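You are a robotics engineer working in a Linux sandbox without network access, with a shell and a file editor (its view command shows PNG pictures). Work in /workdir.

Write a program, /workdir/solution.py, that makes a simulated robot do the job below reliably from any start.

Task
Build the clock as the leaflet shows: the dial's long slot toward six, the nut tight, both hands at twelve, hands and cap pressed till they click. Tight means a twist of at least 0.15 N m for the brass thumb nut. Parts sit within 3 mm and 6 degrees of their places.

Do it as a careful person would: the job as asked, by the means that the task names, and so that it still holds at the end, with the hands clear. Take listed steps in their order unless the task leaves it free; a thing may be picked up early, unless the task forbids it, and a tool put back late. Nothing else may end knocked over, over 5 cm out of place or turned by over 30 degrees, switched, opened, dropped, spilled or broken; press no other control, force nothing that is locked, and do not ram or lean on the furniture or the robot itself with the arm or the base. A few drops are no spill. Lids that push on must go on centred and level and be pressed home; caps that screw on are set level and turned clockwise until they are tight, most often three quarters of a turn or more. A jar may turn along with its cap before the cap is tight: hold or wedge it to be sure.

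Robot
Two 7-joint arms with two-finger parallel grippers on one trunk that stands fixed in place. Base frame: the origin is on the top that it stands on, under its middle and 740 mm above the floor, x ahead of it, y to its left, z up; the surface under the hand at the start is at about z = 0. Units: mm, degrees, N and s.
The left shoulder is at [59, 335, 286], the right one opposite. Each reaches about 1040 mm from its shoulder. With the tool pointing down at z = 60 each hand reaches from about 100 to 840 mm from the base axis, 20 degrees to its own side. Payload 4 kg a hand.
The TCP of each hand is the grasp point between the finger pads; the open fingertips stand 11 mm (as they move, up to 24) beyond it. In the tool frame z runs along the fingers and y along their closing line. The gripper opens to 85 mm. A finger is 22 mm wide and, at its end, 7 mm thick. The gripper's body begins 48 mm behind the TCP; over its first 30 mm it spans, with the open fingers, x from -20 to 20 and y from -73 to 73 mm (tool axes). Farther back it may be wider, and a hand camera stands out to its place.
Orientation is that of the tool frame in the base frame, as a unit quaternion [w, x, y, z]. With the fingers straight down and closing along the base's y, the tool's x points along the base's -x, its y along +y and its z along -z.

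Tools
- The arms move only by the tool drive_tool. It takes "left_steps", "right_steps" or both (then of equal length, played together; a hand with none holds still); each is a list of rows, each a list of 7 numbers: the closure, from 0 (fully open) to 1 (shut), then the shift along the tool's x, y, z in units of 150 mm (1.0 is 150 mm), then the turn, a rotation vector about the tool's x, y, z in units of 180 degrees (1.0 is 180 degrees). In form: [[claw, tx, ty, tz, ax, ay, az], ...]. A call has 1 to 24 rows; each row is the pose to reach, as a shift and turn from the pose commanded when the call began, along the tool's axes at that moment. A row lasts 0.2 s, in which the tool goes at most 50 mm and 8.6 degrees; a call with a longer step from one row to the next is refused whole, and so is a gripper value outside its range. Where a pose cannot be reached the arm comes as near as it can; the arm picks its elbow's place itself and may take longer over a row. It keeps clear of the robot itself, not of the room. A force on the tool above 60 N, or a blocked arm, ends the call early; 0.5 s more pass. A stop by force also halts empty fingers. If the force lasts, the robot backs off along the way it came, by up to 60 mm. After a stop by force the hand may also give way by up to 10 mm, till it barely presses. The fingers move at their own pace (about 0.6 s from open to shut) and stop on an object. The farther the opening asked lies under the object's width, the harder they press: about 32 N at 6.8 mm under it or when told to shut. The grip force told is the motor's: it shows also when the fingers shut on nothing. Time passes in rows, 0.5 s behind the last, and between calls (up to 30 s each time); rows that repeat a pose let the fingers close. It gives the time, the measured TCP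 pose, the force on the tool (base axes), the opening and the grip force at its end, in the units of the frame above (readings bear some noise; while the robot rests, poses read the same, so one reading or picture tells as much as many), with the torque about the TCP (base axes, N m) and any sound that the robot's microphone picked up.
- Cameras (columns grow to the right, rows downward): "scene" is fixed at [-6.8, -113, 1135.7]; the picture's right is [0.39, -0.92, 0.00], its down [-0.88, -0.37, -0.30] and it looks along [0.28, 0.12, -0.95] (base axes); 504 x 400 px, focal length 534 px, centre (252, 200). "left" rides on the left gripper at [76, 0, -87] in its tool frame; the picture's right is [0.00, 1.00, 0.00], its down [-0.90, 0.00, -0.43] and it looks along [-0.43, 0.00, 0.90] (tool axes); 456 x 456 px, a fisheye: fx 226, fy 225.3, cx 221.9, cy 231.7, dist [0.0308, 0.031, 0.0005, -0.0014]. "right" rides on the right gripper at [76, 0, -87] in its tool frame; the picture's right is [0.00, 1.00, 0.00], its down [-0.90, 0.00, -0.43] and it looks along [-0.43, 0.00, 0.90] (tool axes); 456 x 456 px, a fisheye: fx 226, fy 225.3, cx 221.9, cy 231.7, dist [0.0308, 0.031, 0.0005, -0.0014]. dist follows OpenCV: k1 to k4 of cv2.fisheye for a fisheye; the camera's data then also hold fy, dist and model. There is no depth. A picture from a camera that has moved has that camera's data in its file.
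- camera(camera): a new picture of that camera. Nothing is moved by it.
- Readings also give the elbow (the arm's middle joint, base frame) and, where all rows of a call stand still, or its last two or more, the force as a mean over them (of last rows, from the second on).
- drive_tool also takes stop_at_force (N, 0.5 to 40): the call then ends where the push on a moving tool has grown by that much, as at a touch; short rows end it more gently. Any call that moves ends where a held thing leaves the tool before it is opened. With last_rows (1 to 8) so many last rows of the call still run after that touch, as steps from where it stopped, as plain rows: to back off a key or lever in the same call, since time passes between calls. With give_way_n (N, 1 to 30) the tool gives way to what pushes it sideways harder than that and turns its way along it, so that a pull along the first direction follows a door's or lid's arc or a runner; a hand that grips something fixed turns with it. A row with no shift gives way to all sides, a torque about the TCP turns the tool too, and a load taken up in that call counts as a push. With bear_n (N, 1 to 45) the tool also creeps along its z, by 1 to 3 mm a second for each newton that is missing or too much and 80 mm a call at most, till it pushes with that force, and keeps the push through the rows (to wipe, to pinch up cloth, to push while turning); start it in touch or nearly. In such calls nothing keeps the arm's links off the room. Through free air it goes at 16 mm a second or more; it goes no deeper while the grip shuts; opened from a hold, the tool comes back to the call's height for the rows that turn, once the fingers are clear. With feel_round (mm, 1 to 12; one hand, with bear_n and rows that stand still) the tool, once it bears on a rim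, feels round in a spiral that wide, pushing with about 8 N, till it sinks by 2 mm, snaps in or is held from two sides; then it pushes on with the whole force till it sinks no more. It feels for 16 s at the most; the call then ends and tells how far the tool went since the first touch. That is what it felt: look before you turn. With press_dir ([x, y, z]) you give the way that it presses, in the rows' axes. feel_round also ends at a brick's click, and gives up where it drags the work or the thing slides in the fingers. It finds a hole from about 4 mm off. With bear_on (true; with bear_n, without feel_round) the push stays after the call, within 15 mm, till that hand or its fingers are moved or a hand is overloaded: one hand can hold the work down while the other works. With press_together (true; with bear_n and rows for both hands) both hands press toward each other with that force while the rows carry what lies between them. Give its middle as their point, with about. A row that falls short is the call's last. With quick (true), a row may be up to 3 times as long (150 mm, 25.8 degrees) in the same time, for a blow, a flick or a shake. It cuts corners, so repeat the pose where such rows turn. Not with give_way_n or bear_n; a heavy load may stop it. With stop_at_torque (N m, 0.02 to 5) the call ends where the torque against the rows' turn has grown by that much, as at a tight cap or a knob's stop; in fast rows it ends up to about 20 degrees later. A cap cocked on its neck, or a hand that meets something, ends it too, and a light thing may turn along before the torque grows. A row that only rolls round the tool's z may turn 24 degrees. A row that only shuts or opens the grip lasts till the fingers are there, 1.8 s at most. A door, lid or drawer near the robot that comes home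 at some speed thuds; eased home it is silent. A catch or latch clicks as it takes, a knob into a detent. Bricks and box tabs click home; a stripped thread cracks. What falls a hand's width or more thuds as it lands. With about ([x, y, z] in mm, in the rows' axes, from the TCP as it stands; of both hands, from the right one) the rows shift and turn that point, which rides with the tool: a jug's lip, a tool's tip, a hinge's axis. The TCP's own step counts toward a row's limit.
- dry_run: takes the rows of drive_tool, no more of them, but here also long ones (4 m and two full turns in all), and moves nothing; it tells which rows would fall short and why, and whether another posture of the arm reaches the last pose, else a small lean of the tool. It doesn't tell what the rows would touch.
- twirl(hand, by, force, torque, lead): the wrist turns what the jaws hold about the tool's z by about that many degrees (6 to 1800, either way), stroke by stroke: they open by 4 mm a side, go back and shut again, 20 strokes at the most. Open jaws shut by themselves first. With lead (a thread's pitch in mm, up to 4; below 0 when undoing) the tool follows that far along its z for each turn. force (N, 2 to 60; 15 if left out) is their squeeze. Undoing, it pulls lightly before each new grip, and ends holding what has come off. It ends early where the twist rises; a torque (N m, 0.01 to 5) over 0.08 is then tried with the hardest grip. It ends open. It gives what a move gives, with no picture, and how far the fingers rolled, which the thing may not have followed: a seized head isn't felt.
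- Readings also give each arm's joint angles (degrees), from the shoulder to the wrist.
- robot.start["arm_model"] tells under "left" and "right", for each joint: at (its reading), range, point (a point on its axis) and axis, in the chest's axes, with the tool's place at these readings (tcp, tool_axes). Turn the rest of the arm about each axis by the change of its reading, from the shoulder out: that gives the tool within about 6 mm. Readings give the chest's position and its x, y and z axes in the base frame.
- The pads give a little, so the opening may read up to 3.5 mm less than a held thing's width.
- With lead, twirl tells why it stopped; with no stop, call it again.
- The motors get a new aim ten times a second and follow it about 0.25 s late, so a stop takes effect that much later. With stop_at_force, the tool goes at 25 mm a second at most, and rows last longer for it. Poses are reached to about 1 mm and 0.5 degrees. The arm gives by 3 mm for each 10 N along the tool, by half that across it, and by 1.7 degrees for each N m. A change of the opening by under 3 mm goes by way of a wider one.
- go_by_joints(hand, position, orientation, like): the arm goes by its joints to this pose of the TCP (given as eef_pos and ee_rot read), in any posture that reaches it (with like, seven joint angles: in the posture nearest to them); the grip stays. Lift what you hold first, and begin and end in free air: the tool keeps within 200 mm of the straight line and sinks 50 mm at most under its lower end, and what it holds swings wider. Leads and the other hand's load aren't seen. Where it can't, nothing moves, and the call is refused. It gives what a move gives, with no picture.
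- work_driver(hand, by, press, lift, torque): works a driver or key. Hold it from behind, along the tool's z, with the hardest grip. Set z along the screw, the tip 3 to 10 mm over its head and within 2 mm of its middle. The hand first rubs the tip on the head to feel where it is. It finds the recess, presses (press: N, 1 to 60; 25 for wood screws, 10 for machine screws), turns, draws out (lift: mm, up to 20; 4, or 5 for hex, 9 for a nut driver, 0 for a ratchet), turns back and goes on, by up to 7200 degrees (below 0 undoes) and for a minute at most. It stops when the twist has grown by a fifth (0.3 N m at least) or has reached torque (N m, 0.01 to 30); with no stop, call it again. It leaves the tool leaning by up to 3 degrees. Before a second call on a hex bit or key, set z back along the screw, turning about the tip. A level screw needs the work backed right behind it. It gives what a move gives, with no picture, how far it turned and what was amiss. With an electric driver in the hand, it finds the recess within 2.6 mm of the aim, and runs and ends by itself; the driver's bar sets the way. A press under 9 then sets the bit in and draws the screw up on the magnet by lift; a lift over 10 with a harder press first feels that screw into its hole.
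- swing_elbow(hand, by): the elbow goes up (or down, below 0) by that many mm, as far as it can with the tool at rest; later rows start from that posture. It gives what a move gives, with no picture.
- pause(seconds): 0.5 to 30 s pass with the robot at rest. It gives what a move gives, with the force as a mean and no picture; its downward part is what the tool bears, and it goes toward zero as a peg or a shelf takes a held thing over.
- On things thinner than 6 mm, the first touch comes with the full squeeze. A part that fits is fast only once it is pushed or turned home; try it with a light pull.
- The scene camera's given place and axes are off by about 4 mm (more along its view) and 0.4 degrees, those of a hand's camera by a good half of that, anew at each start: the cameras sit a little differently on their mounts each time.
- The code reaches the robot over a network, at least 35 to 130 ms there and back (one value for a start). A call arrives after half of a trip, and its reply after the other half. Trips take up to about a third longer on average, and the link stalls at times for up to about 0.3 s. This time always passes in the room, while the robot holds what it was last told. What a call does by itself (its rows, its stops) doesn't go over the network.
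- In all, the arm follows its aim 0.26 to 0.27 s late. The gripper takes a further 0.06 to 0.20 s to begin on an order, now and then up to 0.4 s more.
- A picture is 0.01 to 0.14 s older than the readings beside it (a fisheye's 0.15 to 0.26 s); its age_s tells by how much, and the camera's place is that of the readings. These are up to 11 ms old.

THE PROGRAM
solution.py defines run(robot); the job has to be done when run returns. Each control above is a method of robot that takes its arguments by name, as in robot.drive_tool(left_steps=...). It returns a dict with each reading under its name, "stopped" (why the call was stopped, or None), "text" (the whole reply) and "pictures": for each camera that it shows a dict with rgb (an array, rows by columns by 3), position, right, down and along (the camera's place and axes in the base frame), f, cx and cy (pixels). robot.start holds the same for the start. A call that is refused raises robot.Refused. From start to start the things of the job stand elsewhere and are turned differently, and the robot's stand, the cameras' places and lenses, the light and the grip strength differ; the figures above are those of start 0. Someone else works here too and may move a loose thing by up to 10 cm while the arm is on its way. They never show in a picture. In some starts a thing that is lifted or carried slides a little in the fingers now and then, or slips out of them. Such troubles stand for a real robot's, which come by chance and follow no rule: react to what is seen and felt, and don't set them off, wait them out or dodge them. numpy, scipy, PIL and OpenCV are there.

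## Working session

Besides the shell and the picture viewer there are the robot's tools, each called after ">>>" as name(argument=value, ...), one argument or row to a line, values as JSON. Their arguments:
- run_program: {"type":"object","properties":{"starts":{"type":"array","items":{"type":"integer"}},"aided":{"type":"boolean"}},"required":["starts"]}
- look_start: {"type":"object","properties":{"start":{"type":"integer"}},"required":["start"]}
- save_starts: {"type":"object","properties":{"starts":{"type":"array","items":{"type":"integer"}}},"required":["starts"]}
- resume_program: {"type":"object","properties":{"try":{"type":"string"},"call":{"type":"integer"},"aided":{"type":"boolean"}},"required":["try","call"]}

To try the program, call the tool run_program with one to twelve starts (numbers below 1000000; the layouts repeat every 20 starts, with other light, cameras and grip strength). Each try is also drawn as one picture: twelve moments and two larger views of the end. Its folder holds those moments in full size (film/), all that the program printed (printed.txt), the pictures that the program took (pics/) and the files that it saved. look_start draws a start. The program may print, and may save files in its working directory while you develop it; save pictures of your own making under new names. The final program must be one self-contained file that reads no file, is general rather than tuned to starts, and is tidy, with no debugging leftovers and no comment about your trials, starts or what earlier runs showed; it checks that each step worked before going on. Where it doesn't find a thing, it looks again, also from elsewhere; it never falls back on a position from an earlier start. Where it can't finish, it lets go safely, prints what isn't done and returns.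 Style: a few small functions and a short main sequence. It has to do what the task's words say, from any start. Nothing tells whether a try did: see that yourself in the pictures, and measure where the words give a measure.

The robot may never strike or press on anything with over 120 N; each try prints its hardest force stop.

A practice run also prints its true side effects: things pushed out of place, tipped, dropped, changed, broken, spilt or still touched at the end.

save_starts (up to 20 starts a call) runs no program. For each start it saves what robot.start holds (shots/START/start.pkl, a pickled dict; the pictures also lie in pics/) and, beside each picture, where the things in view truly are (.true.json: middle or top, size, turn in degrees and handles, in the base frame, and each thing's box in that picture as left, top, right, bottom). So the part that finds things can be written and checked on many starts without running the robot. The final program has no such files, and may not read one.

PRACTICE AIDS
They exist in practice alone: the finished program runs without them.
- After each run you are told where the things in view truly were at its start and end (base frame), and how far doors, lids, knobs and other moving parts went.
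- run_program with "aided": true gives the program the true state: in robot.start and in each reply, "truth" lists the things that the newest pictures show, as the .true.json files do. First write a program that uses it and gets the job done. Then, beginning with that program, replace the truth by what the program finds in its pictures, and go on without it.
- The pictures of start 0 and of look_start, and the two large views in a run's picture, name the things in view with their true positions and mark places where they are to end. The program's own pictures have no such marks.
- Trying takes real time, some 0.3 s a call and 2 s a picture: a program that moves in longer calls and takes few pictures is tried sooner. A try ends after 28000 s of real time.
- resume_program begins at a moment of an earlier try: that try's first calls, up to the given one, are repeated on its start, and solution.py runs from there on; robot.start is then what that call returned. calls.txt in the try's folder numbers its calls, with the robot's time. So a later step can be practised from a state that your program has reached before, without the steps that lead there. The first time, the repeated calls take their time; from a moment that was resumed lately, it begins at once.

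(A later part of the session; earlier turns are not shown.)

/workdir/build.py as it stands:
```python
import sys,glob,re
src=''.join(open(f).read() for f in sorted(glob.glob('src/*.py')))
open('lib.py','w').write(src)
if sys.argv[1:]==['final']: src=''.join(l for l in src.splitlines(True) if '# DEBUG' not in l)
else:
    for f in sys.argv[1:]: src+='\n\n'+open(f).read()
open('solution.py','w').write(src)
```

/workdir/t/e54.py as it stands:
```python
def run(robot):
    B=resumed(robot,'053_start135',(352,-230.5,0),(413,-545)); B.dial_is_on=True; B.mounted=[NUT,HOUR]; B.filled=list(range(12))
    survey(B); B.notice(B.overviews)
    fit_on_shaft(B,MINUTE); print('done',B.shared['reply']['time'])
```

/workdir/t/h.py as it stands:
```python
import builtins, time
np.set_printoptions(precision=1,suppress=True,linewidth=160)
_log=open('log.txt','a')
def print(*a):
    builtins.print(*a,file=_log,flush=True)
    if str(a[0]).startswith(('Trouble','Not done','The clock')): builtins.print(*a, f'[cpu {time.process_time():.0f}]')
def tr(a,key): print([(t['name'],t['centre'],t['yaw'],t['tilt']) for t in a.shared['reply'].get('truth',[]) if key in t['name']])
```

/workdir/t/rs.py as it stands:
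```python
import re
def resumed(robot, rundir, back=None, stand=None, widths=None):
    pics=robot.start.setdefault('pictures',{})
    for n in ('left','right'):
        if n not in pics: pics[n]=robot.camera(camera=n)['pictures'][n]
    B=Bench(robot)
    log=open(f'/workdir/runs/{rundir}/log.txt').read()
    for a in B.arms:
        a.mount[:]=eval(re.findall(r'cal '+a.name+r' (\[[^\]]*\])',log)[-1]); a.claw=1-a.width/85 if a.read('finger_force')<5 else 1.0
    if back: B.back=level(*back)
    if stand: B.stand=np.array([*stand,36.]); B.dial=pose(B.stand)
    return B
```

```bash
cd /workdir; python3 build.py t/h.py t/rs.py t/e54.py; cat src/a_geo.py src/b_arm.py
```

```text
"""Builds the sand dollar clock: dial, nut, twelve beads, hour hand, minute hand, cap.

Lengths are in mm, angles in degrees, forces in N.  A pose is a 4 x 4 matrix in the base frame.
"""
import itertools
from contextlib import contextmanager
from dataclasses import dataclass
from functools import cache, cached_property

import cv2
import numpy as np
from scipy import ndimage
from scipy.sparse.csgraph import dijkstra
from scipy.spatial.transform import Rotation

X, Y, Z = np.eye(3)


class Trouble(Exception):
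    """A step did not work."""


# ---------------------------------------------------------------- geometry

def norm(v):
    return np.linalg.norm(v, axis=-1)


def unit(v):
    return v / np.maximum(norm(v), 1e-9)[..., None]


def wrap(angle, period=360):
    return (angle + period / 2) % period - period / 2


def heading(angle):
    """Level unit vectors at these angles from the x axis."""
    a = np.radians(angle)
    return np.stack([np.cos(a), np.sin(a), np.zeros_like(a)], -1)


def bearing(v):
    return np.degrees(np.arctan2(v[..., 1], v[..., 0]))


def angle_between(a, b):
    return np.degrees(np.arccos(np.clip(np.sum(unit(a) * unit(b), -1), -1, 1)))


def pose(shift=(0, 0, 0), turn=(0, 0, 0)):
    """The pose with this origin and this rotation vector."""
    m = np.eye(4)
    m[:3, :3] = Rotation.from_rotvec(np.array(turn, float), degrees=True).as_matrix()
    m[:3, 3] = shift
    return m


def turn_of(m):
    return Rotation.from_matrix(m[..., :3, :3]).as_rotvec(degrees=True)


def inverse(m):
    return np.linalg.inv(m)


def apply(m, points):
    return points @ np.swapaxes(m[..., :3, :3], -1, -2) + (m[..., None, :3, 3] if m.ndim > 2 else m[:3, 3])


def shifted(m, by):
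    m = m.copy()
    m[..., :3, 3] += by
    return m


def pointing(yaw, lean=0.0, toward=0.0):
    """A tool that points down, its camera facing along yaw, its wrist leaning toward a bearing."""
    return pose(turn=lean * heading(toward + 90)) @ pose(turn=yaw * Z) @ pose(turn=180 * Y)


def aimed(attitude, target, at=(0, 0, 0)):
    """The tool pose with this attitude that has the target at the point `at` of the tool frame."""
    m = attitude.copy()
    m[..., :3, 3] = target - attitude[..., :3, :3] @ np.array(at, float)
    return m


def circle(radius, z=0.0, count=24):
    return radius * heading(np.arange(count) * 360 / count) + z * Z


def grid(*axes):
    return np.stack(np.meshgrid(*axes, indexing='ij'), -1).reshape(-1, len(axes)).astype(float)


# ---------------------------------------------------------------- pictures

def colour_gains(picture):
    """Factors that undo a hand camera's colour cast, found from the gripper's dark body in its picture."""
    body = np.mean(picture['rgb'][-66:-16, 130:320], (0, 1))
    return np.array([1.08, 1.02, 0.9]) * body.mean() / body


class View:
    """A hand camera's picture.  `mount` is that camera's correction, shared by all its pictures."""

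    def __init__(self, picture, gains, mount, tool, width):
        rgb = np.asarray(picture['rgb'], np.float32)
        unclipped = 1 - (rgb.min(-1, keepdims=True) / 255) ** 8
        self.rgb = np.minimum(rgb * gains ** unclipped, 255).astype(np.float32)
        self.given = pose(picture['position'])
        self.given[:3, :3] = np.array([picture['right'], picture['down'], picture['along']]).T
        self.focal = np.array([picture['f'], picture['fy']])
        self.centre = np.array([picture['cx'], picture['cy']])
        self.dist = np.array(picture['dist'])
        self.mount, self.tool, self.width = mount, tool, width

    @property
    def frame(self):
        return self.given @ pose(self.mount[:3], self.mount[3:])

    @property
    def origin(self):
        return self.frame[:3, 3]

    def stretch(self, theta):
        return 1 + np.polyval([*self.dist[::-1], 0], theta ** 2)

    def project(self, points):
        frame = self.frame
        v = (points - frame[:3, 3]) @ frame[:3, :3]
        off = np.maximum(norm(v[..., :2]), 1e-9)
        theta = np.arctan2(off, v[..., 2])
        return self.centre + self.focal * v[..., :2] * (theta * self.stretch(theta) / off)[..., None]

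    def rays(self, pixels):
        v = (pixels - self.centre) / self.focal
        theta = norm(v)
        for _ in range(10):
            theta = norm(v) / self.stretch(theta)
        return np.concatenate([unit(v) * np.sin(theta)[..., None], np.cos(theta)[..., None]], -1) @ self.frame[:3, :3].T

    def shows(self, pixels):
        """Which of these pixels lie in the picture and are not taken up by the hand itself."""
        column, row = np.moveaxis(np.round(pixels).astype(int), -1, 0)
        height, width = self.free.shape
        return self.free[np.clip(row, 0, height - 1), np.clip(column, 0, width - 1)] > 0

    @cached_property
    def free(self):
        free = np.zeros(self.rgb.shape[:2], np.uint8)
        cv2.circle(free, tuple(int(c) for c in self.centre), 250, 1, -1)
        free[:3] = free[-3:] = free[:, :3] = free[:, -3:] = 0
        for block in hand_blocks(self.width):
            self.blank(free, apply(self.tool, block))
        return free

    def blank(self, mask, points):
        """Clears the part of a mask that a convex body takes up."""
        cv2.fillConvexPoly(mask, cv2.convexHull(self.project(points).round().astype(np.int32)), 0)

    def hit(self, pixels, z):
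        """Where these pixels' rays meet the level plane at height z."""
        rays, origin = self.rays(pixels), self.origin
        return origin + rays * ((z - origin[2]) / np.minimum(rays[..., 2], -1e-3))[..., None]


def sample(image, pixels):
    """The image's values between its pixels."""
    flat = pixels.reshape(-1, 2).astype(np.float32)
    padded = np.resize(flat, (-(-len(flat) // 1024), 1024, 2))
    values = cv2.remap(image.astype(np.float32), padded, None, cv2.INTER_CUBIC, borderMode=cv2.BORDER_REPLICATE)
    return values.reshape(-1, *image.shape[2:])[:len(flat)].reshape(pixels.shape[:-1] + image.shape[2:])


# ---------------------------------------------------------------- the arms

UPPER_ARM, FOREARM, WRIST_TO_TCP = 420.8, 314.3, 309.5
CAMERA = np.array([76.0, 0.0, -87.0])
SWIVELS = np.arange(-75, 76, 12.5)


def tip_reach(width):
    """How far the fingertips stand beyond the TCP at this opening."""
    return np.sqrt(57.15 ** 2 - (width / 2 - 6) ** 2) - 32.85


def hand_blocks(width):
    """Corners, in the tool frame, of blocks that cover what the hand's camera sees of the hand."""
    tip, gap = tip_reach(width), width / 2
    half = [grid([-12, 12], [gap - 1, gap + 11], [tip + 1, tip - 38]),
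            np.vstack([grid([-15, 15], [gap - 1, gap + 23], [tip - 39]), grid([-21, 21], [0, gap + 36], [tip - 85])]),
            grid([-21, 21], [30, 78], [-45, -90]), grid([-21, 40], [0, 50], [-66, -95])]
    return half + [block * [1, -1, 1] for block in half]


def zyz(m):
    """The Euler angles of rotation matrices."""
    return np.degrees(np.stack([np.arctan2(m[..., 1, 2], m[..., 0, 2]), np.arccos(np.clip(m[..., 2, 2], -1, 1)),
                                np.arctan2(m[..., 2, 1], -m[..., 2, 0])], -1))


class Arm:
    """One arm with its gripper and camera.  `shared` holds the robot's latest reply and all sounds so far."""

    def __init__(self, robot, name, shared):
        self.robot, self.name, self.shared = robot, name, shared
        model = robot.start['arm_model'][name]
        self.side = 1 if name == 'left' else -1
        self.limit = np.array(model['range'])
        self.shoulder = np.array(robot.start['chest position']) + [*model['point'][0][:2], 0]
        self.signs = np.array([-1, 1, 1, 1, 1, 1, 1]) * np.where(np.arange(7) % 2, 1, self.side)
        self.gains, self.mount = colour_gains(robot.start['pictures'][name]), np.zeros(6)
        self.claw = 0.0
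        self.aim = self.tool
        self.held = self.other = None

    def read(self, key):
        return np.array(self.shared['reply'][f'{self.name}_{key}'], float)

    @property
    def tool(self):
        m = pose(self.read('eef_pos'))
        m[:3, :3] = Rotation.from_quat(np.roll(self.read('ee_rot'), -1)).as_matrix()
        return m

    @property
    def width(self):
        return float(self.read('gripper_width'))

    @property
    def is_parked(self):
        return self.side * self.tool[1, 3] > 500

    def call(self, control, **arguments):
        reply = self.shared['reply'] = getattr(self.robot, control)(**arguments)
        self.shared['sounds'] += f" {reply.get('heard') or ''}"
        if reply.get('heard') or reply['stopped']: print('     ~', control, reply.get('heard'), str(reply['stopped'])[:70])  # DEBUG
        return reply

    def postures(self, tools):
        """Joint angles (poses, postures, 7) for tool poses, and each posture's room to its limits and the robot."""
        wrist = (tools[:, :3, 3] - WRIST_TO_TCP * tools[:, :3, 2] - self.shoulder)[:, None]
        span = np.clip(norm(wrist), 150, 734)[..., None]
        along = (UPPER_ARM ** 2 - FOREARM ** 2 + span ** 2) / (2 * span)
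        side = unit(np.cross(Z, wrist))
        swing = heading(SWIVELS)
        outward = swing[:, :1] * np.cross(unit(wrist), side) + swing[:, 1:2] * side
        elbow = along * unit(wrist) + np.sqrt(np.maximum(UPPER_ARM ** 2 - along ** 2, 1)) * outward
        upper, fore = unit(elbow), unit(wrist - elbow)
        hinge = unit(np.cross(upper, fore))
        first = zyz(np.stack([np.cross(hinge, upper), hinge, upper], -1))
        last = zyz(np.stack([np.cross(hinge, fore), hinge, fore], -2) @ (tools[:, None, :3, :3] * [-1, -1, 1]))
        q = np.concatenate([first, angle_between(upper, fore)[..., None], last], -1) * self.signs
        room = np.minimum(q - self.limit[:, 0], self.limit[:, 1] - q)
        room[..., 3] = np.minimum(room[..., 3] * 2, q[..., 3] - 18)
        forearm = self.shoulder + np.linspace(elbow, wrist, 4)
        off_mast = np.hypot(forearm[..., 0] - forearm[..., 0].clip(-120, 0), forearm[..., 1]).min(0)
        off_shoulder = norm((forearm[-1] - self.shoulder * [1, -1, 1])[..., :2])
        return q, np.min([room.min(-1), elbow[..., 2] / 4, (off_mast - 55) / 2, (off_shoulder - 140) / 2], 0)

    def tools_at(self, joints):
        """The tool poses at these joint angles."""
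        m = np.tile(pose(self.shoulder), (len(joints), 1, 1))
        for i, length in enumerate([0, UPPER_ARM, 0, FOREARM, 0, WRIST_TO_TCP, 0]):
            turn = np.outer(joints[:, i] * self.signs[i], Y if i % 2 else Z)
            m[:, :3, :3] = m[:, :3, :3] @ Rotation.from_rotvec(turn, degrees=True).as_matrix()
            m[:, :3, 3] += length * m[:, :3, 2]
        return m @ pose(turn=180 * Z)

    def rows(self, goal, pace=40.0, count=1):
        """Rows of drive_tool along the straight line to a pose, at most `pace` long each."""
        change = inverse(self.aim) @ goal
        shift, turn = change[:3, 3], turn_of(change)
        count = int(np.ceil(max(count, norm(shift) / pace, norm(turn) / 7)))
        return [[self.claw, *(shift * k / count / 150), *(turn * k / count / 180)] for k in range(1, count + 1)]

    def drive(self, rows, **options):
        return drive({self: rows}, **options)

    def line(self, goal, pace=40.0, **options):
        """Moves straight to a pose; tells whether something stopped the hand."""
        return move({self: goal}, pace, **options)

    def miss(self, goal):
        """How far the tool is from a pose; a degree counts as a mm."""
        change = inverse(self.tool) @ goal
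        return max(norm(change[:3, 3]), norm(turn_of(change)))

    def open(self, width):
        self.claw = float(np.clip(1 - width / 85, 0, 1))
        self.drive([[self.claw, 0, 0, 0, 0, 0, 0]])

    def roll(self, by, rise=0.0):
        """Turns the tool about its own axis, after drawing it back along that axis."""
        if rise:
            self.line(self.aim @ pose(-rise * Z))
        count = int(abs(by) // 23) + 1
        self.drive([[self.claw, 0, 0, 0, 0, 0, by * k / count / 180] for k in range(1, count + 1)])

    def look(self):
        picture = self.robot.camera(camera=self.name)['pictures'][self.name]
        return View(picture, self.gains, self.mount, self.tool, self.width)

    def swing(self, goal, joints):
        quaternion = np.roll(Rotation.from_matrix(goal[:3, :3]).as_quat(), 1)
        self.call('go_by_joints', hand=self.name, position=goal[:3, 3].tolist(),
                  orientation=quaternion.tolist(), like=joints.tolist())
        self.aim = goal if self.miss(goal) < 2.5 else self.tool


def drive(rows, **options):
    """Plays rows for one hand or both, and keeps track of the poses that are then commanded."""
    steps = {f'{arm.name}_steps': np.array(rows[arm], float).tolist() for arm in rows}
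    reply = next(iter(rows)).call('drive_tool', **steps, **options)
    for arm in rows:
        path = np.vstack([np.zeros(6), np.array(rows[arm])[:, 1:]]) * np.repeat([150, 180], 3)
        if reply['stopped']:
            path = ndimage.zoom(path, (20, 1), order=1)
            change = inverse(arm.aim) @ arm.tool
            path = path[:norm(path - [*change[:3, 3], *turn_of(change)]).argmin() + 1]
        arm.aim = arm.aim @ pose(path[-1, :3], path[-1, 3:])
        astray = arm.miss(arm.aim) > 4 + norm(arm.read('contact_force')) / 2
        if astray or 'now the measured one' in str(reply['stopped']) or 'bear_n' in options:
            arm.aim = arm.tool
    return reply


def move(goals, pace=40.0, **options):
    """Moves hands straight to their poses, in step; tells whether something stopped them."""
    for _ in range(4):
        count = max(len(arm.rows(goals[arm], pace)) for arm in goals)
        stopped = drive({arm: arm.rows(goals[arm], pace, count)[:24] for arm in goals}, **options)['stopped']
        only_parted = 'left the tool' in str(stopped) and not any(arm.held for arm in goals)
        if (stopped or count <= 24) and not only_parted:
            break
    return bool(stopped)
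```

```bash
cd /workdir; cat src/c_plan.py src/d_see.py
```

```text
# ---------------------------------------------------------------- keeping clear

def solid(centre, top, half=(0, 0), radius=0.0, yaw=0.0, bottom=-1000.0):
    """An upright prism: a rectangle with these half sizes, grown by a radius."""
    return [centre[0], centre[1], half[0], half[1], radius, yaw, bottom, top]


MAST = [solid((0, 0), 90, radius=49), solid((-20, 0), 112, (90, 22), 6, bottom=84), solid((-60, 0), 700, (60, 0), 28)]
ROBOT_SOLIDS = MAST + [body for y in (330, -330) for body in (
    solid((60, y), 150, radius=48), solid((30, y), 105, (17, 30)), solid((60, y), 340, radius=62, bottom=140))]


def distance_to(solids, points):
    """Each point's distance to the nearest solid; below zero inside."""
    nearest = np.full(points.shape[:-1], np.inf)
    for x, y, half_x, half_y, radius, yaw, bottom, top in solids:
        c, s, _ = heading(yaw)
        dx, dy = points[..., 0] - x, points[..., 1] - y
        u, v = np.abs(c * dx + s * dy) - half_x, np.abs(c * dy - s * dx) - half_y
        aside = np.hypot(np.maximum(u, 0), np.maximum(v, 0)) + np.minimum(np.maximum(u, v), 0) - radius
        above = np.maximum(points[..., 2] - top, bottom - points[..., 2])
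        outside = np.hypot(np.maximum(aside, 0), np.maximum(above, 0))
        nearest = np.minimum(nearest, outside + np.minimum(np.maximum(aside, above), 0))
    return nearest


def hand_spheres(width):
    """Spheres (x, y, z, radius) in the tool frame that outline fingers, linkage, camera and wrist."""
    tip, gap = tip_reach(width), width / 2
    half = np.vstack([grid([-11, 0, 11], [gap, gap + 7], [tip], [0]),
                      grid([-10, 10], [gap + 1, gap + 7], [tip - 11, tip - 24], [1.5]),
                      grid([-7, 7], [gap + 8], [tip - 43], [10]),
                      grid([-7, 7], [gap + 20], [tip - 60], [13]),
                      grid([0], [44 + gap / 4], [-58, -80], [22]),
                      grid([62], [28], [-160], [28])])
    return np.vstack([half, half * [1, -1, 1, 1], grid([0], [0], [-90, -130, -180, -240, -310], [48]),
                      [[*CAMERA, 14], [84, 0, -103, 26], [50, 0, -120, 25]]])


def hand_solids(arm):
    """Solids that cover a hand where it is now."""
    spheres = hand_spheres(arm.width)
    return [solid(at, at[2] + radius, radius=radius, bottom=at[2] - radius)
            for at, radius in zip(apply(arm.tool, spheres[:, :3]), spheres[:, 3]) if radius > 9]


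def clearance(tools, width, solids, floor=25.0):
    """How far the hand stays from the solids that rise over a floor; below zero where it meets that floor."""
    spheres = hand_spheres(width).astype(np.float32)
    centres = apply(tools.astype(np.float32), spheres[:, :3])
    room = (distance_to([s for s in solids if s[-1] > floor + 0.5], centres) - spheres[:, 3]).min(-1)
    return np.where((centres[..., 2] - spheres[:, 3]).min(-1) > floor + 0.3, room, -1)


def crowding(tools, width, solids, floor):
    """The cost of the lack of room about these poses."""
    room = clearance(tools, width, solids, floor)
    return np.where(room > 0.3, np.maximum(10 - room, 0) / 2, np.inf)


def lean_of(tools):
    return angle_between(tools[..., :3, 2], -Z)


def posture_costs(arm, routes, travel=1 / 40):
    """Joint angles at the start of each route (a few poses linked by straight lines) and their cost."""
    count, length = routes.shape[:2]
    joints, room = arm.postures(routes.reshape(-1, 4, 4))
    joints, room = joints.reshape(count, length, -1, 7), room.reshape(count, length, -1).min(1)
    jump = np.abs(joints - joints[:, :1]).max((1, 3))
    cost = (np.maximum(28 - room, 0) / 5 + np.abs(SWIVELS) / 40 + np.maximum(jump - 30, 0) / 15
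            + np.maximum(15 - np.abs(joints[..., 5]).min(1), 0) / 5
            + np.abs(joints[:, 0] - arm.read('joint angles')).max(-1) * travel)
    return joints[:, 0], np.where((room > 7) & (jump < 90), cost, np.inf)


def from_above(tools, height=45):
    """Routes that come straight down to these poses."""
    return np.stack([shifted(tools, height * Z), tools], -3)


def effort(arm, routes):
    return posture_costs(arm, routes.reshape(-1, *routes.shape[-3:]), 0)[1].min(1).reshape(routes.shape[:-3])


LOOSE_THINGS = solid((0, 0), 32, radius=2000)
CHANCE = np.random.default_rng(0)


def keeps_clear(arm, way, ends, solids, margin=25):
    """Whether a way keeps this far off the solids; near the two ends it may come as close as they do."""
    things = [body for body in solids if body not in ROBOT_SOLIDS] + [LOOSE_THINGS]
    for bodies, gap in ((ROBOT_SOLIDS, margin / 5), (things, margin)):
        room = clearance(np.concatenate([ends, way]), arm.width, bodies, -100)
        away = norm((way - ends[:, None])[..., :3, 3])
        wanted = room[:2, None] * np.where(room[:2, None] < 0, np.clip(2 - away / 60, 0, 2), 1) + away / 8
        if np.any(room[2:] < np.minimum(wanted.min(0) - 3, gap)):
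            return False
    return True


def stations(arm, ends, angles):
    """The two ends of a way and poses at which it might turn, with the joint angles at each."""
    shares = np.r_[0, 0, 1, 1, CHANCE.uniform(-0.3, 1.3, 90).clip(0, 1)][:, None]
    blend = angles[0] + shares * (angles[1] - angles[0])
    poses = arm.tools_at(blend)
    poses[:4] = shifted(ends[[0, 0, 1, 1]], np.outer([50, 130, 50, 130], Z))
    poses[4:, :3, 3] = ends[0, :3, 3] + shares[4:] * (ends[1] - ends[0])[:3, 3] + CHANCE.normal(0, 80, (90, 3))
    poses[4:, 0, 3] = np.minimum(poses[4:, 0, 3], 380)
    poses[4::2, 0, 3] = CHANCE.uniform(180, 380, 45)
    poses[4:, 2, 3] = CHANCE.uniform(110, 260, 90)
    options, room = arm.postures(poses)
    nearest = range(len(poses)), (np.abs(options - blend[:, None]).sum(-1) + 500 * (room < 3)).argmin(1)
    usable = room[nearest] > 3
    return np.concatenate([ends, poses[usable]]), np.concatenate([angles, options[nearest][usable]])


def find_way(arm, ends, angles, solids, margin):
    """The stations of a short way by the joints that keeps clear, neither straying nor sagging; None if there is none."""
    poses, angles = stations(arm, ends, angles)
    shares = np.linspace(0, 1, 21)[:, None]

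    @cache
    def is_free(a):
        return keeps_clear(arm, poses[a:a + 1], ends, solids, margin)

    @cache
    def is_open(a, b):
        way = arm.tools_at(angles[a] + shares * (angles[b] - angles[a]))
        way = shifted(way, (1 - shares) * (poses[a] - way[0])[:3, 3] + shares * (poses[b] - way[-1])[:3, 3])
        points = way[:, :3, 3]
        return (norm(points - points[0] - shares * (points[-1] - points[0])).max() < 150
                and points[[0, -1], 2].min() - points[:, 2].min() < 25 and keeps_clear(arm, way, ends, solids, margin))

    lengths = norm(angles[:, None] - angles) + 40
    for _ in range(600):
        following, path = dijkstra(lengths, indices=1, return_predecessors=True)[1], [0]
        while path[-1] not in (1, -9999):
            path.append(following[path[-1]])
        if path[-1] != 1:
            break
        closed = next(((k, slice(None)) for k in path[1:-1] if not is_free(k)), None)
        closed = closed or next((leg for leg in itertools.pairwise(path) if not is_open(*leg)), None)
        if closed is None:
            return [(poses[k], angles[k]) for k in path[1:]]
        lengths[closed] = lengths[closed[::-1]] = 0
    return None


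def swing_to(arm, goal, joints, solids):
    """Takes the hand to a pose, straight or by a way that is clear; tells whether it got there."""
    ends, now = np.array([arm.tool, goal]), arm.read('joint angles')
    solids = solids + hand_solids(arm.other) * (not arm.other.is_parked)
    change = inverse(arm.tool) @ goal
    straight = np.array([arm.tool @ pose(change[:3, 3] * t, turn_of(change) * t) for t in np.linspace(0, 1, 25)])
    if np.abs(joints - now).max() < 35 and keeps_clear(arm, straight, ends, solids):
        arm.line(goal)
    else:
        ways = (find_way(arm, ends, np.array([now, joints]), solids, margin) for margin in (25, 10))
        way = next(filter(None, ways), [])
        if not way or len(way) > 3: print("   legs", len(way) or None, arm.name, ends[:, :3, 3].round().tolist(), now.round().tolist(), joints.round().tolist(), arm.width)  # DEBUG
        try:
            for station in way:
                arm.swing(*station)
        except arm.robot.Refused as why:
            print("REFUSED", arm.name, why, arm.read('joint angles').round(), station[1].round(), station[0][:3, 3])  # DEBUG
            arm.line(shifted(arm.aim, np.clip(220 - arm.aim[2, 3], 0, 40) * Z), stop_at_force=6)
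            return False
    return arm.miss(goal) < 5


def go(arm, routes, costs, solids):
    """Takes the hand to the start of the cheapest route that it can follow; returns that route's index."""
    routes = np.array(routes)
    routes = routes[:, None] if routes.ndim == 3 else routes
    costs = np.array(np.broadcast_to(costs, len(routes)), float)
    for _ in range(8):
        usable = np.flatnonzero(np.isfinite(costs))
        if not len(usable):
            break
        joints, effort = posture_costs(arm, routes[usable])
        total = effort + costs[usable, None]
        i, j = np.unravel_index(total.argmin(), total.shape)
        if not np.isfinite(total[i, j]):
            break
        chosen = usable[i]
        if swing_to(arm, routes[chosen, 0], joints[i, j], solids):
            return chosen
        costs += 8 * np.exp(-norm(turn_of(inverse(routes[chosen, 0]) @ routes[:, 0])) / 40)
    raise Trouble(f'the {arm.name} hand cannot get there')


LEANS = [(0, 0)] + list(itertools.product((12, 24, 36, 48), range(0, 360, 30)))
ATTITUDES = np.array([pointing(yaw, *lean) for yaw in range(0, 360, 20) for lean in LEANS])


CLOSE = grid([60, 15], [-65, 65], [60, 100])


def look_at(arm, target, solids, places=CLOSE, others=(), across=None):
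    """A picture with the target at one of these places of the tool frame.

    It is taken from another side than the `others`, and square to the axis `across`.
    """
    tools = np.concatenate([aimed(ATTITUDES, target, at) for at in places])
    sights = apply(tools, CAMERA[None])[:, 0] - target
    costs = lean_of(tools) / 5 + norm(sights) / 15
    if across is not None:
        costs += np.abs(angle_between(sights, across) - 90)
    for view in others:
        costs += np.maximum(50 - angle_between(sights, view.origin - target), 0) / 3
    go(arm, tools, np.where(clearance(tools, arm.width, solids) > 10, costs, np.inf), solids)
    return arm.look()


def park(arm, solids):
    """Takes a hand out of the other one's way."""
    spot = np.array([300, 600 * arm.side, 270])
    if norm(arm.tool[:3, 3] - spot) > 40:
        tools = aimed(ATTITUDES, spot)
        go(arm, tools, lean_of(tools) / 3, solids)


def look_around(arm, target, solids):
    """Six pictures from above a point, between which the wrist turns through nearly a full circle."""
    tools = aimed(ATTITUDES, target, (0, 0, 125))
    go(arm, tools, np.where(clearance(tools, arm.width, solids) > 12, lean_of(tools) / 3, np.inf), solids)
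    views = []
    way = 1 if arm.read('joint angles')[6] < 0 else -1
    for k, joint in enumerate(way * np.linspace(-150, 150, 6)):
        arm.roll((joint - arm.read('joint angles')[6]) * arm.side, -30 * (k == 3))
        views.append(arm.look())
    return views


# ---------------------------------------------------------------- fitting outlines to pictures

BRIGHT, RED, BLUE, LOCAL = (1 / 3, 1 / 3, 1 / 3), (1, 0, 0), (0, 0, 1), (0, 0, 0)


def plan_view(view, centre, half, step, slope=np.eye(4)):
    """Points of a square grid, their colours in the picture, and which of them it shows."""
    ticks = np.arange(-half, half + step / 2, step)
    points = centre + apply(slope, grid(ticks, ticks, [0])).reshape(len(ticks), len(ticks), 3)
    pixels = view.project(points)
    return points, sample(view.rgb, pixels).clip(0, 255), view.shows(pixels)


def find_edges(view, points, tangents, mix, reach):
    """Near these points of an outline, the pixels where a mix of colours rises most steeply outward.

    The mix LOCAL stands for the difference between the colours outside and inside.
    """
    pixels = view.project(points)
    normals = unit((view.project(points + 0.1 * tangents) - pixels)[:, ::-1] * [-1, 1])
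    steps = np.arange(-reach - 1, reach + 1.1, 0.25)
    colours = sample(view.rgb, pixels[:, None] + steps[:, None] * normals[:, None])
    mix = np.where(mix.any(1)[:, None], mix, unit(colours[:, -4:].mean(1) - colours[:, :4].mean(1)))
    slope = ndimage.gaussian_filter1d(np.sum(colours * mix[:, None], -1), 2, order=1)[:, 4:-4]
    peak = slope.argmax(1)
    inside = np.clip(peak, 1, slope.shape[1] - 2)
    a, b, c = (slope[np.arange(len(peak)), inside + k] for k in (-1, 0, 1))
    offset = steps[inside + 4] + 0.125 * (a - c) / np.minimum(a - 2 * b + c, -1e-6)
    shown = view.shows(pixels - 2 * normals) & view.shows(pixels + 2 * normals)
    return pixels + offset[:, None] * normals, normals, shown & (peak == inside) & (b > 0.6), shown


def fit_pose(views, outline, start, spread, frame=None, reaches=(4, 3, 2, 1.5)):
    """Moves a thing until outline(view, pose), given in the thing's own frame, lies on the pictures' edges.

    `spread` tells how far it may shift and turn along the axes of `frame`; six more numbers let the
    camera's mount change too.  Returns the pose and the share of the outline in view that has an edge.
    """
    frame = start if frame is None else frame
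    mount, values = views[0].mount.copy(), np.zeros(len(spread))
    stiffness = np.diag(1 / np.array(spread, float) ** 2)

    def place(trial):
        if len(trial) > 6:
            views[0].mount[:] = mount + trial[6:]
        return frame @ pose(trial[:3], trial[3:6]) @ inverse(frame) @ start

    for reach in reaches:
        now, found, shown = place(values), [], 0
        for view in views:
            points, tangents, mix = outline(view, now)
            pixels, normals, good, seen = find_edges(view, apply(now, points), tangents @ now[:3, :3].T, mix, reach)
            found.append((view, points[good], pixels[good], normals[good]))
            shown += seen.sum()

        def misses(trial):
            at = place(trial)
            return np.concatenate([np.sum((v.project(apply(at, p)) - u) * n, -1) for v, p, u, n in found])

        for _ in range(4):
            miss = misses(values)
            slope = np.array([(misses(values + step) - miss) * 1e3 for step in np.eye(len(values)) / 1e3])
            weighted = slope / (1 + (4 * miss / reach) ** 2)
            values -= np.linalg.solve(weighted @ slope.T + stiffness, weighted @ miss + stiffness @ values)
    return place(values), np.sum(np.abs(misses(values)) < 0.8) / max(shown, 20)


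def rings(centres, radius, mix, count):
    """The outline of level circles."""
    spokes = circle(1, 0, count)
    points = (np.reshape(centres, (-1, 1, 3)) + radius * spokes).reshape(-1, 3)
    return points, np.resize(np.cross(Z, spokes), points.shape), np.resize(mix, points.shape)


def joined(*outlines):
    return [np.vstack(part) for part in zip(*outlines)]


def sight(eye, target):
    """Axes right, down and along of a straight look at a target."""
    along = unit(target - eye)
    right = unit(np.cross(along, [0.6, 0.8, 0.05]))
    return np.array([right, np.cross(along, right), along])


def silhouette(pieces, view, at, mix, spacing=1.0):
    """The outline of a body made of convex pieces, as this picture shows it at this pose."""
    eye = apply(inverse(at), view.origin)
    axes = sight(eye, pieces[0].mean(0))

    def flat(points):
        v = (points - eye) @ axes.T
        return (100 * v[:, :2] / v[:, 2:]).astype(np.float32)

    loops = [piece[cv2.convexHull(flat(piece), clockwise=True, returnPoints=False)[:, 0]] for piece in pieces]
    outlines = []
    for loop in loops:
        closed = np.vstack([loop, loop[:1]])
        way = np.append(0, np.cumsum(norm(np.diff(flat(closed), axis=0))))
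        stops = np.arange(0, way[-1], spacing * 100 / norm(eye))
        points = np.stack([np.interp(stops, way, column) for column in closed.T], -1)
        tangents = unit(np.diff(closed, axis=0))[np.searchsorted(way, stops, 'right') - 1]
        free = np.array([all(cv2.pointPolygonTest(flat(other), tuple(map(float, p)), True) < -0.5
                             for other in loops if other is not loop) for p in flat(points)])
        outlines.append((points[free], tangents[free], np.tile(mix, (free.sum(), 1))))
    return joined(*outlines)
```

>>> resume_program(
  try="053_start135",
  call=698,
)

```text
start 135: the program crashed; ended at 1460 s after 35 calls; force stops 0; side effects: clock minute is still touched; picture: runs/055_start135/film.png
truly, at the start (base frame, mm): oak clock back middle [364.0, -230.0, 33.0], turned -90.0 degrees; orange glass bead middle [513.0, -40.0, 9.0], turned 64.0 degrees; green glass bead middle [445.0, 227.0, 10.0], turned -81.0 degrees; green glass bead middle [254.0, -74.0, 10.0], turned -102.0 degrees; blue glass bead middle [190.0, 54.0, 10.0], turned -18.0 degrees; green glass bead middle [303.0, 236.0, 10.0], turned 166.0 degrees; green glass bead middle [412.0, -72.0, 10.0], turned 140.0 degrees; blue glass bead middle [463.0, -73.0, 10.0], turned 72.0 degrees; green glass bead middle [52.0, 93.0, 10.0], turned 59.0 degrees; green glass bead middle [490.0, 20.0, 10.0], turned -148.0 degrees; blue glass bead middle [212.0, 197.0, 10.0], turned -13.0 degrees; green glass bead middle [352.0, 165.0, 10.0], turned -31.0 degrees; green glass bead middle [139.0, -259.0, 10.0], turned 82.0 degrees; sand dollar dial middle [413.0, -545.0, 38.0], turned -90.0 degrees; brass thumb nut middle [400.0, -389.0,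 12.0], turned -172.0 degrees; short hour hand middle [293.0, -656.0, 10.0], turned -178.0 degrees
truly, at the end (base frame, mm): oak clock back middle [364.0, -229.0, 33.0], turned -90.0 degrees; orange glass bead middle [451.0, -230.0, 25.0], turned 137.0 degrees; green glass bead middle [265.0, -278.0, 25.0], turned -50.0 degrees; blue glass bead middle [350.0, -329.0, 25.0], turned 12.0 degrees; green glass bead middle [265.0, -180.0, 25.0], turned -29.0 degrees; green glass bead middle [302.0, -142.0, 25.0], turned 155.0 degrees; blue glass bead middle [251.0, -229.0, 25.0], turned 57.0 degrees; green glass bead middle [401.0, -315.0, 25.0], turned 74.0 degrees; green glass bead middle [402.0, -143.0, 25.0], turned -89.0 degrees; blue glass bead middle [352.0, -129.0, 25.0], turned -87.0 degrees; green glass bead middle [437.0, -180.0, 25.0], turned -92.0 degrees; green glass bead middle [438.0, -279.0, 25.0], turned 141.0 degrees; sand dollar dial middle [351.0, -229.0, 36.0], turned -90.0 degrees; brass thumb nut middle [351.0, -229.0, 42.0], turned -180.0 degrees; short hour hand middle [372.0, -230.0, 51.0], turned -91.0 degrees; long minute hand middle [184.0, -437.0, 3.0], turned 44.0 degrees
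Traceback (most recent call last):
  File "solution.py", line 2157, in run
    fit_on_shaft(B,MINUTE); print('done',B.shared['reply']['time'])
    ~~~~~~~~~~~~^^^^^^^^^^
  File "solution.py", line 2057, in fit_on_shaft
    thread_on(bench, kind)
    ~~~~~~~~~^^^^^^^^^^^^^
  File "solution.py", line 2011, in thread_on
    arm = fetch(bench, kind, seats)
  File "solution.py", line 1548, in fetch
    arm = tilt_of(part.pose) < 20 and pick(bench, part, working_grasps(kind), bench.back @ seats, 0)
                                      ~~~~^^^^^^^^^^^^^^^^^^^^^^^^^^^^^^^^^^^^^^^^^^^^^^^^^^^^^^^^^^
  File "solution.py", line 1440, in pick
    take_hold(arm, part, tools[i], widths[i])
    ~~~~~~~~~^^^^^^^^^^^^^^^^^^^^^^^^^^^^^^^^
  File "solution.py", line 1456, in take_hold
    raise Trouble(f'the {part.kind.name} is not in the fingers')
<run_path>.Trouble: the minute hand is not in the fingers
```

```bash
cd /workdir; cat runs/055_start135/log.txt | cut -c1-220; cat src/e_parts.py src/g_bench.py
```

```text
   saw minute hand right [ 187. -445.   10.] (array([ 207.7, -459.1,    0.2]), np.float64(2.0)) [(0.0, 0.86, 0.85), (2.0, 0.93, 0.9), (3.0, 0.92, 0.83), (9.0, 0.91, 0.83)]
   faces 0.99 0.69 2.0 [np.float64(3.0), np.float64(1.0)]
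   pick right lean 25.0 yaw 29.0 cost 19.5
   width 0.0 16.0


# ---------------------------------------------------------------- the small parts

def shares(rgb):
    """Red, green and blue as shares of their sum."""
    return np.moveaxis((rgb + 5) / (rgb.sum(-1, keepdims=True) + 15), -1, 0)


def is_green(rgb):
    r, g, b = shares(rgb)
    return (g - np.maximum(r, b) > 0.045) & (b - r < 0.08)


def is_blue(rgb):
    r, g, b = shares(rgb)
    return b - np.maximum(r, g) > 0.15


def is_red(rgb):
    r, g, b = shares(rgb)
    return (r - 2 * g + b > 0.1) & (r - b > 0.12)


def is_brass(rgb):
    r, g, b = shares(rgb)
    return (g - b > 0.185) & (r > g - 0.02) & (r - 2 * g + b < 0.03)


def is_black(rgb):
    r, g, b = shares(rgb)
    grey = rgb.mean(-1).astype(np.uint8)
    return (grey < 0.58 * cv2.medianBlur(grey, len(grey) // 10 * 2 + 1)) & (np.abs(r - b) < 0.1)


def lathed(*profile, count=24):
    return np.vstack([circle(radius, z, count) for radius, z in profile])


def pointer(root, widest, length):
    """A clock hand: its hub, and its blade along x."""
    edge = np.array([[5, root, 0], [0.7 * length, widest, 0], [length, 0.1, 0]])
    blade = np.vstack([edge, edge * [1, -1, 1]])
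    return [lathed((8, 0), (8, 6.4)), np.vstack([blade, blade + 1.3 * Z])]


@dataclass(eq=False)
class Kind:
    """A kind of part.  Its frame lies in the middle of its foot, with z up along its axis.

    `tips` is the height over its foot at which the fingertips end when they hold it.
    """
    name: str
    coloured: object
    pieces: list
    tips: float
    bore: float = 0.0
    mix: tuple = LOCAL

    def __post_init__(self):
        self.points = np.vstack(self.pieces)
        self.radius, self.height = self.pieces[0][:, 0].max(), self.pieces[0][:, 2].max()
        self.has_blade = len(self.pieces) > 1
        self.middle, self.flip = self.height / 2 * Z, pose(self.height * Z, 180 * X)
        self.centre = self.middle + self.has_blade * self.points[:, 0].max() / 3 * X
        self.span = norm(self.points - self.centre).max()

    def outline(self, view, at):
        parts = [silhouette(self.pieces, view, at, self.mix)]
        eye = unit(apply(inverse(at), view.origin) - self.middle)
        if self.bore and abs(eye[2]) > 0.3:
            face = (eye[2] > 0) * self.height * Z
            points, tangents, mix = rings(face, self.bore, BRIGHT, 16)
            parts.append((points, tangents * np.sign(eye[2]), mix))
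        return joined(*parts)


BEAD = [lathed((8, 0), (8.8, 0.8), (8.8, 14.5), (8.1, 16.4), (6.3, 18), (3.3, 18.9))]
ORANGE = Kind('orange bead', is_red, BEAD, 7.5, mix=(-0.6, 0.8, -0.2))
BLUE_BEAD = Kind('blue bead', is_blue, BEAD, 7.5)
GREEN = Kind('green bead', is_green, BEAD, 7.5, mix=(0.6, -0.8, 0.2))
NUMERALS = [ORANGE if hour == 0 else GREEN if hour % 3 else BLUE_BEAD for hour in range(12)]
NUT = Kind('nut', is_brass, [lathed((11.6, 0), (11.6, 9))], 1.5, 4.25)
CAP = Kind('cap', is_brass, [lathed((6.9, 0), (6.9, 9.1), (4, 11.8))], 2)
HOUR = Kind('hour hand', is_black, pointer(3.4, 5.1, 50), 1, 2.9)
MINUTE = Kind('minute hand', is_red, pointer(2.3, 3.5, 72), 1, 1.65)
CELL = 0.7


def tilt_of(poses):
    return angle_between(poses[..., :3, 2], Z)


def turned(*angles):
    """Attitudes for all combinations of these turns about z, y and x."""
    angles = grid(*angles)
    poses = np.tile(np.eye(4), (len(angles), 1, 1))
    poses[:, :3, :3] = Rotation.from_euler('ZYX', angles, degrees=True).as_matrix()
    return poses


SPINS = turned(np.arange(0, 360, 15), [0], [0])


def leaning_attitudes(kind, yaw):
    """The ways in which a part may lean or lie; a blade points roughly along yaw."""
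    if kind.has_blade:
        return turned(yaw + np.add.outer([0, 180], np.arange(-10, 11, 5)).ravel(), [-14, 0, 14], [-80, -40, 0, 40, 80, 180])
    return turned(np.arange(0, 360, 15), [20, 35, 50, 70, 90] if kind is NUT else [25, 60, 90, 180], [0])


def edge_field(image, faint):
    """Two channels that give the doubled direction of edges; all but faint edges count alike."""
    along, across = (np.atleast_3d(ndimage.gaussian_filter(image, 1, order, axes=(0, 1))) for order in ((1, 0), (0, 1)))
    a, b, mixed = (along ** 2).sum(-1), (across ** 2).sum(-1), (along * across).sum(-1)
    return np.dstack([a - b, 2 * mixed]) / (a + b + faint ** 2)[..., None]


def cast(eye, points, centre):
    """The cells of a plan view about a centre in which an eye sees these points."""
    return (eye + (points - eye) * (centre[2] - eye[2]) / (points[:, 2:] - eye[2]) - centre)[:, :2] / CELL


def template(kind, eye, at, centre):
    """Weights for a plan view's edges and colour that add up to 1 where it shows the part."""
    half = int(kind.span * 1.25 / CELL) + 5
    shape = np.zeros((2 * half + 1,) * 2, np.uint8)
    for piece in kind.pieces:
        corners = (16 * (cast(eye, apply(at, piece), centre)[:, ::-1] + half)).astype(np.int32)
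        cv2.fillConvexPoly(shape, cv2.convexHull(corners), 255, cv2.LINE_AA, 4)
    shape = shape.astype(np.float32) / 255
    edges = edge_field(shape, 0.3)
    border = cv2.dilate(shape, np.ones((7, 7))) - shape
    return np.dstack([0.7 * edges / norm(edges).sum(), 0.3 * (shape / shape.sum() - border / border.sum())])


def match(kind, views, near, attitudes, reach, rise=10):
    """For each attitude, the pose near a point at which the part matches the pictures best, and how well."""
    poses = aimed(attitudes, near, kind.centre)
    shifts = grid(*[np.arange(-reach, reach + 0.1)] * 2, np.arange(-rise, rise + 1, 2))
    scores = np.zeros((len(poses), len(shifts)), np.float32)
    for view in views:
        cells = cast(view.origin, near + shifts, near).round().astype(int)
        margin = np.abs(cells).max()
        _, rgb, shown = plan_view(view, near, (margin + int(kind.span * 1.25 / CELL) + 5) * CELL, CELL)
        field = (np.dstack([edge_field(rgb, 3), kind.coloured(rgb)]) * shown[..., None]).astype(np.float32)
        for score, at in zip(scores, poses):
            response = cv2.matchTemplate(field, template(kind, view.origin, at, near).astype(np.float32), cv2.TM_CCORR)
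            score += response[tuple((cells + margin).T)] / len(views)
    return shifted(poses, shifts[scores.argmax(1)]), scores.max(1)


def refine(kind, views, guess, rise=3.0, tipping=0.01):
    spread = (3, 3, rise, tipping, tipping, 10 if kind.has_blade else 0.01)
    return fit_pose(views, kind.outline, guess, spread, guess @ pose(kind.middle), (2.5, 2, 1.5, 1.5))


def upright_attitudes(kind):
    return turned(np.arange(0, 360 if kind.has_blade else 1, 3), [0], [0])


def oddness(kind, tilt):
    """How unlikely a part is to rest at this tilt."""
    if kind.has_blade or kind is NUT or abs(tilt - 90) < 12:
        return 0.1
    return 0.2 if kind is CAP and tilt > 168 else 0.35


def measure(kind, views, near, reach=20):
    """A part's pose from close pictures; None if they don't show it near that point."""
    poses, scores = match(kind, views, near, upright_attitudes(kind), reach)
    if scores.max() < 0.36:
        return None
    guess = poses[scores.argmax()]
    best, share = refine(kind, views, guess)
    best_score = share + scores.max()
    DEBUG.append((0, round(share, 2), round(float(scores.max()), 2)))  # DEBUG
    if share < 0.88:
        poses, scores = match(kind, views, apply(guess, kind.centre), leaning_attitudes(kind, bearing(guess[:3, 0])), 14)
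        for _ in range(3):
            guess = poses[scores.argmax()]
            at, share = refine(kind, views, guess, tipping=10)
            score = share + scores.max() - oddness(kind, tilt_of(at))
            DEBUG.append((round(float(tilt_of(at))), round(share, 2), round(float(scores.max()), 2)))  # DEBUG
            if score > best_score:
                best, best_score = at, score
            scores[angle_between(poses[:, :3, 2], guess[:3, 2]) < 30] = 0
    return best if best_score > 1.1 else None


def measure_held(kind, view, grip):
    """A held part's pose in the tool frame, starting from what it was, and the share of its outline seen there."""
    guess = view.tool @ grip
    turns = turned(np.arange(-24, 25, 2) if kind.has_blade else [0], [0], [0])
    poses, scores = match(kind, [view], apply(guess, kind.centre), guess @ turns, 12 if kind.has_blade else 5, 0)
    guess = poses[scores.argmax()]
    ray = unit(apply(guess, kind.middle) - view.origin)
    guess = shifted(guess, ray * (apply(view.tool @ grip, kind.middle) - apply(guess, kind.middle))[2] / ray[2])
    spread = (2, 1, 0.2, 0.01, 0.01, 10 if kind.has_blade else 0.01)
    at, share = fit_pose([view], kind.outline, guess, spread, aimed(view.tool, apply(guess, kind.middle)), (2.5, 2, 1.5, 1.5))
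    return inverse(view.tool) @ at, share
DEBUG = []  # DEBUG


# ---------------------------------------------------------------- what lies where

BOARD_TOP, DIMPLE_FLOOR, SHAFT_TOP = 12.0, 9.0, 66.5
LOOKING_WIDTH = 30
KINDS = (NUT, ORANGE, BLUE_BEAD, GREEN, HOUR, MINUTE, CAP)


@dataclass(eq=False)
class Sighting:
    """A patch in a part's colour and size, and how many pictures show it there."""
    kind: Kind
    point: np.ndarray
    views: list
    count: int = 1

    @cached_property
    def likeness(self):
        showing = [view for view in self.views if view.shows(view.project(self.point))]
        nearest = sorted(showing, key=lambda view: norm(view.origin - self.point))[:2]
        return match(self.kind, nearest, self.point, upright_attitudes(self.kind)[::2], 14)[1].max()


def patches(view, kinds):
    """The kind and the middle, as if it lay on the table, of each patch that may be a part."""
    reach = 1.35 * view.origin[2]
    points, rgb, shown = plan_view(view, view.origin * [1, 1, 0] + 10 * Z, reach, 1.2)
    shown &= norm((points - view.origin)[..., :2]) < reach
    for kind in kinds:
        mask = cv2.morphologyEx((kind.coloured(rgb) & shown).astype(np.uint8), cv2.MORPH_CLOSE, np.ones((3, 3)))
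        for contour in cv2.findContours(mask, cv2.RETR_LIST, cv2.CHAIN_APPROX_NONE)[0]:
            middle, sides, _ = cv2.minAreaRect(points[contour[:, 0, 1], contour[:, 0, 0], :2].astype(np.float32))
            length = kind.points[:, 0].max() + kind.radius
            if 0.55 * length < max(sides) < length + 1.5 * kind.height + 8 and 0.7 < min(sides) / kind.radius < 3.6:
                yield kind, np.array([*middle, 10])


class Bench:
    """The two arms, what they have seen, and how far the clock is built."""

    def __init__(self, robot):
        self.shared = {'reply': robot.start, 'sounds': ''}
        self.arms = left, right = [Arm(robot, name, self.shared) for name in ('left', 'right')]
        left.other, right.other = right, left
        self.back = self.dial = self.stand = None
        self.dial_is_on = False
        self.filled, self.mounted = [], []
        self.overviews, self.sightings = [], []
        self.setbacks = 0

    @property
    def clicked(self):
        """Whether a part has snapped home since the sounds were cleared, and has not come off again."""
        return self.shared['sounds'].rfind('snap') > self.shared['sounds'].rfind('pop')

    def back_outline(self, view, at):
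        return back_outline(view, at, self.filled)

    def on_back(self, point):
        return np.inf if self.back is None else norm(point[:2] - self.back[:2, 3])

    def floor(self, point):
        """The height of the clock at this place; 0 beside it."""
        if self.dial_is_on and self.on_back(point) < DIAL_RADIUS:
            return DIAL_TOP
        return BACK_TOP if self.on_back(point) < BACK_RADIUS else 0.0

    def solids(self, target=None):
        """What a hand has to keep clear of, but for the part at `target`."""
        solids = list(ROBOT_SOLIDS)
        if self.back is not None:
            centre = self.back[:3, 3]
            solids += [solid(centre, BACK_TOP, radius=BACK_RADIUS + 2),
                       solid(centre, DIAL_TOP, radius=DIAL_RADIUS + 1 if self.dial_is_on else 24)]
            solids += [solid(apply(self.back, SOCKETS[hour]), 36, radius=11) for hour in self.filled]
            if target is None or self.on_back(target) > 5:
                solids += [solid(centre, SHAFT_TOP + 8, radius=9), solid(centre, 48, radius=13)]
                solids += [solid(apply(self.back, 36 * X), 60, (36, 0), 6, bearing(self.back[:3, 0]))] * (HOUR in self.mounted)
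        if self.stand is not None:
            solids += [solid(self.stand, 44, radius=32)]
            solids += [solid(self.dial[:3, 3], apply(self.dial, DISC)[:, 2].max() + 4, radius=DIAL_RADIUS + 2)] * (not self.dial_is_on)
            far = max(self.stand[0] + 100, 0 if target is None else target[0] + (11 if self.setbacks % 2 else 24))
            solids += [solid((far + step + 500, 0), top, (500, 2000)) for step, top in ((0, 75), (55, 150), (100, 330))]
        return solids + [solid(s.point, s.kind.height + BOARD_TOP * (s.kind not in NUMERALS) + 1, radius=s.kind.radius + 3)
                         for s in self.sightings if s.count > 1 and not s.kind.has_blade
                         and (target is None or norm(s.point[:2] - target[:2]) > 16)]

    def is_built_in(self, point):
        """Whether a patch here belongs to the clock itself."""
        x, y, _ = apply(inverse(self.back), point)
        on_shaft = np.hypot(x, y) < 30 or (HOUR in self.mounted and -20 < x < 85 and abs(y) < 25)
        return (on_shaft or np.hypot(x - BACK_RADIUS - 12, y) < 16
                or any(np.hypot(*(SOCKETS[hour, :2] - (x, y))) < 14 for hour in self.filled))

    def notice(self, views, centre=np.zeros(3), radius=2000):
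        """Renews the sightings about a point from new pictures."""
        def covered(point):
            return norm(point[:2] - centre[:2]) < radius and any(view.shows(view.project(point)) for view in views)

        fresh = []
        for view in views:
            for kind, point in patches(view, [kind for kind in KINDS if kind not in self.mounted]):
                raised = (view.hit(view.project(point), z + 6) for z in (DIAL_TOP, BACK_TOP))
                point = next((p for p in raised if self.floor(p) + 7 > p[2]), point)
                if not covered(point) or self.is_built_in(point) or distance_to(ROBOT_SOLIDS, point[None])[0] < -8:
                    continue
                same = next((s for s in fresh if s.kind is kind and norm(s.point - point) < 16), None)
                if same is None:
                    fresh.append(Sighting(kind, point, views))
                else:
                    same.count += 1
                    same.point += (point - same.point) / same.count
        self.sightings = [s for s in self.sightings if not covered(s.point)] + fresh

    def expect(self, kind, point):
        """Notes a part that has just been put here."""
        self.sightings.append(Sighting(kind, np.append(point[:2], self.floor(point) + 8), [], 2))
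        self.sightings[-1].likeness = 1

    def forget(self, point, radius=20):
        self.sightings = [s for s in self.sightings if norm(s.point[:2] - point[:2]) > radius]

    def take(self, arm):
        """Makes room for this arm."""
        park(arm.other, self.solids())
        return arm


def boards(views, centre, half, step):
    """Solids for the cells about a point in which most pictures show wood."""
    votes = 0
    for view in views:
        points, rgb, shown = plan_view(view, centre * [1, 1, 0] + BOARD_TOP * Z, half, step)
        votes = votes + shown * np.where((warmth(rgb) > 0.08) & ~is_red(rgb), 2, -3)
    return [solid(point, BOARD_TOP, (step / 2, step / 2)) for point in points[votes > 0]]


def survey(bench):
    """Pictures of the whole table, from somewhat other places each time."""
    bench.overviews = []
    for arm, places in zip(bench.arms, ([(170, 470), (380, 330), (130, 130), (380, 30)],
                                        [(130, -560), (350, -570), (380, -300), (170, -150)])):
        bench.take(arm).open(LOOKING_WIDTH)
        for place in places + CHANCE.uniform(-30, 30, (4, 2)):
            bench.overviews.append(look_at(arm, np.append(place, 0), bench.solids(), [(50, 0, 220)]))


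def two_looks(bench, arm, point, farther=0, others=(), across=None):
    """Two close pictures of a point, from different sides."""
    views = list(others)
    for _ in range(2):
        views.append(look_at(arm, point, bench.solids(), CLOSE + farther * Z, views, across))
    return views[-2:]


def nearest_arm(bench, point):
    """The arm that looks at a point with the least ado."""
    return min(bench.arms, key=lambda arm: abs(norm(point - arm.shoulder) - 520) + 200 * (arm.side * point[1] < -150)
               + 100 * arm.is_parked)


def clock_arm(bench):
    """The arm that works best over the shaft."""
    tools = from_above(aimed(SPINS @ pointing(0), bench.back[:3, 3] + 60 * Z))
    return min(bench.arms, key=lambda arm: np.median(effort(arm, tools)) + arm.is_parked)


def find_back(bench, arm):
    """Finds the back anew, with its twelve, when it is no longer where it was."""
    for _ in range(5):
        target = bench.back[:3, 3] + CHANCE.uniform(-40, 40, 3) * [1, 1, 0]
        view = look_at(arm, target, bench.solids(), [(*CHANCE.uniform((40, -40), (80, 40)), 200)])
        rough = sight_back([view], bench.filled)
        if rough is not None:
            bench.back, lead = turned_to_twelve([view], rough)
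            if lead > 0.15:
                return
    raise Trouble('the back is not to be seen')


def see_back(bench, views):
    """Corrects the back's pose from close pictures; tells whether it is about where it was."""
    at, share = fit_pose(views, bench.back_outline, bench.back, FLAT, reaches=(6, 4, 2, 1.5))
    print('   back', at[:2, 3], bearing(at[:3, 0]).round(1), round(share, 2))  # DEBUG
    if share > 0.47:
        bench.back = at
    return share > 0.47


def find_dial(bench):
    """Notes roughly where the pictures of the whole table show the dial."""
    dial = spot_dial(bench.overviews, np.array([300, -250, 0]), 480, 4)
    if dial is None:
        raise Trouble('the dial is not to be seen')
    bench.dial = dial


def get_bearings(bench):
    """Finds the back and the dial, corrects both cameras on the back, and notes where the small parts lie."""
    survey(bench)
    bench.back = sight_back(bench.overviews, bench.filled)
    if bench.back is None:
        raise Trouble('the back is not to be seen')
    find_dial(bench)
    bench.stand = bench.dial[:3, 3]
    for arm in bench.arms[::-1]:
        if not any(calibrate(bench, arm) for _ in range(3)):
            raise Trouble('the back is not seen well')
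    bench.notice(bench.overviews)


def calibrate(bench, arm):
    """Corrects a camera's mount from pictures of the back; tells whether that worked."""
    views = look_around(bench.take(arm), bench.back[:3, 3] + BACK_TOP * Z, bench.solids())
    rough = sight_back(views[-2:], bench.filled)
    if rough is not None:
        arm.mount[:] = 0
        at, share = fit_pose(views, bench.back_outline, rough, (*FLAT, 3, 3, 3, 0.25, 0.25, 0.1), reaches=(8, 6, 4, 2, 1.5))
        bench.back, lead = turned_to_twelve(views, at)
        print('   cal', arm.name, arm.mount.round(2).tolist(), bench.back[:2, 3], bearing(bench.back[:3, 0]).round(1), round(share, 2), round(lead, 2))  # DEBUG
        if share > 0.72 and lead > 0.1:
            return True
        arm.mount[:] = 0
    find_back(bench, arm)
    return False
```

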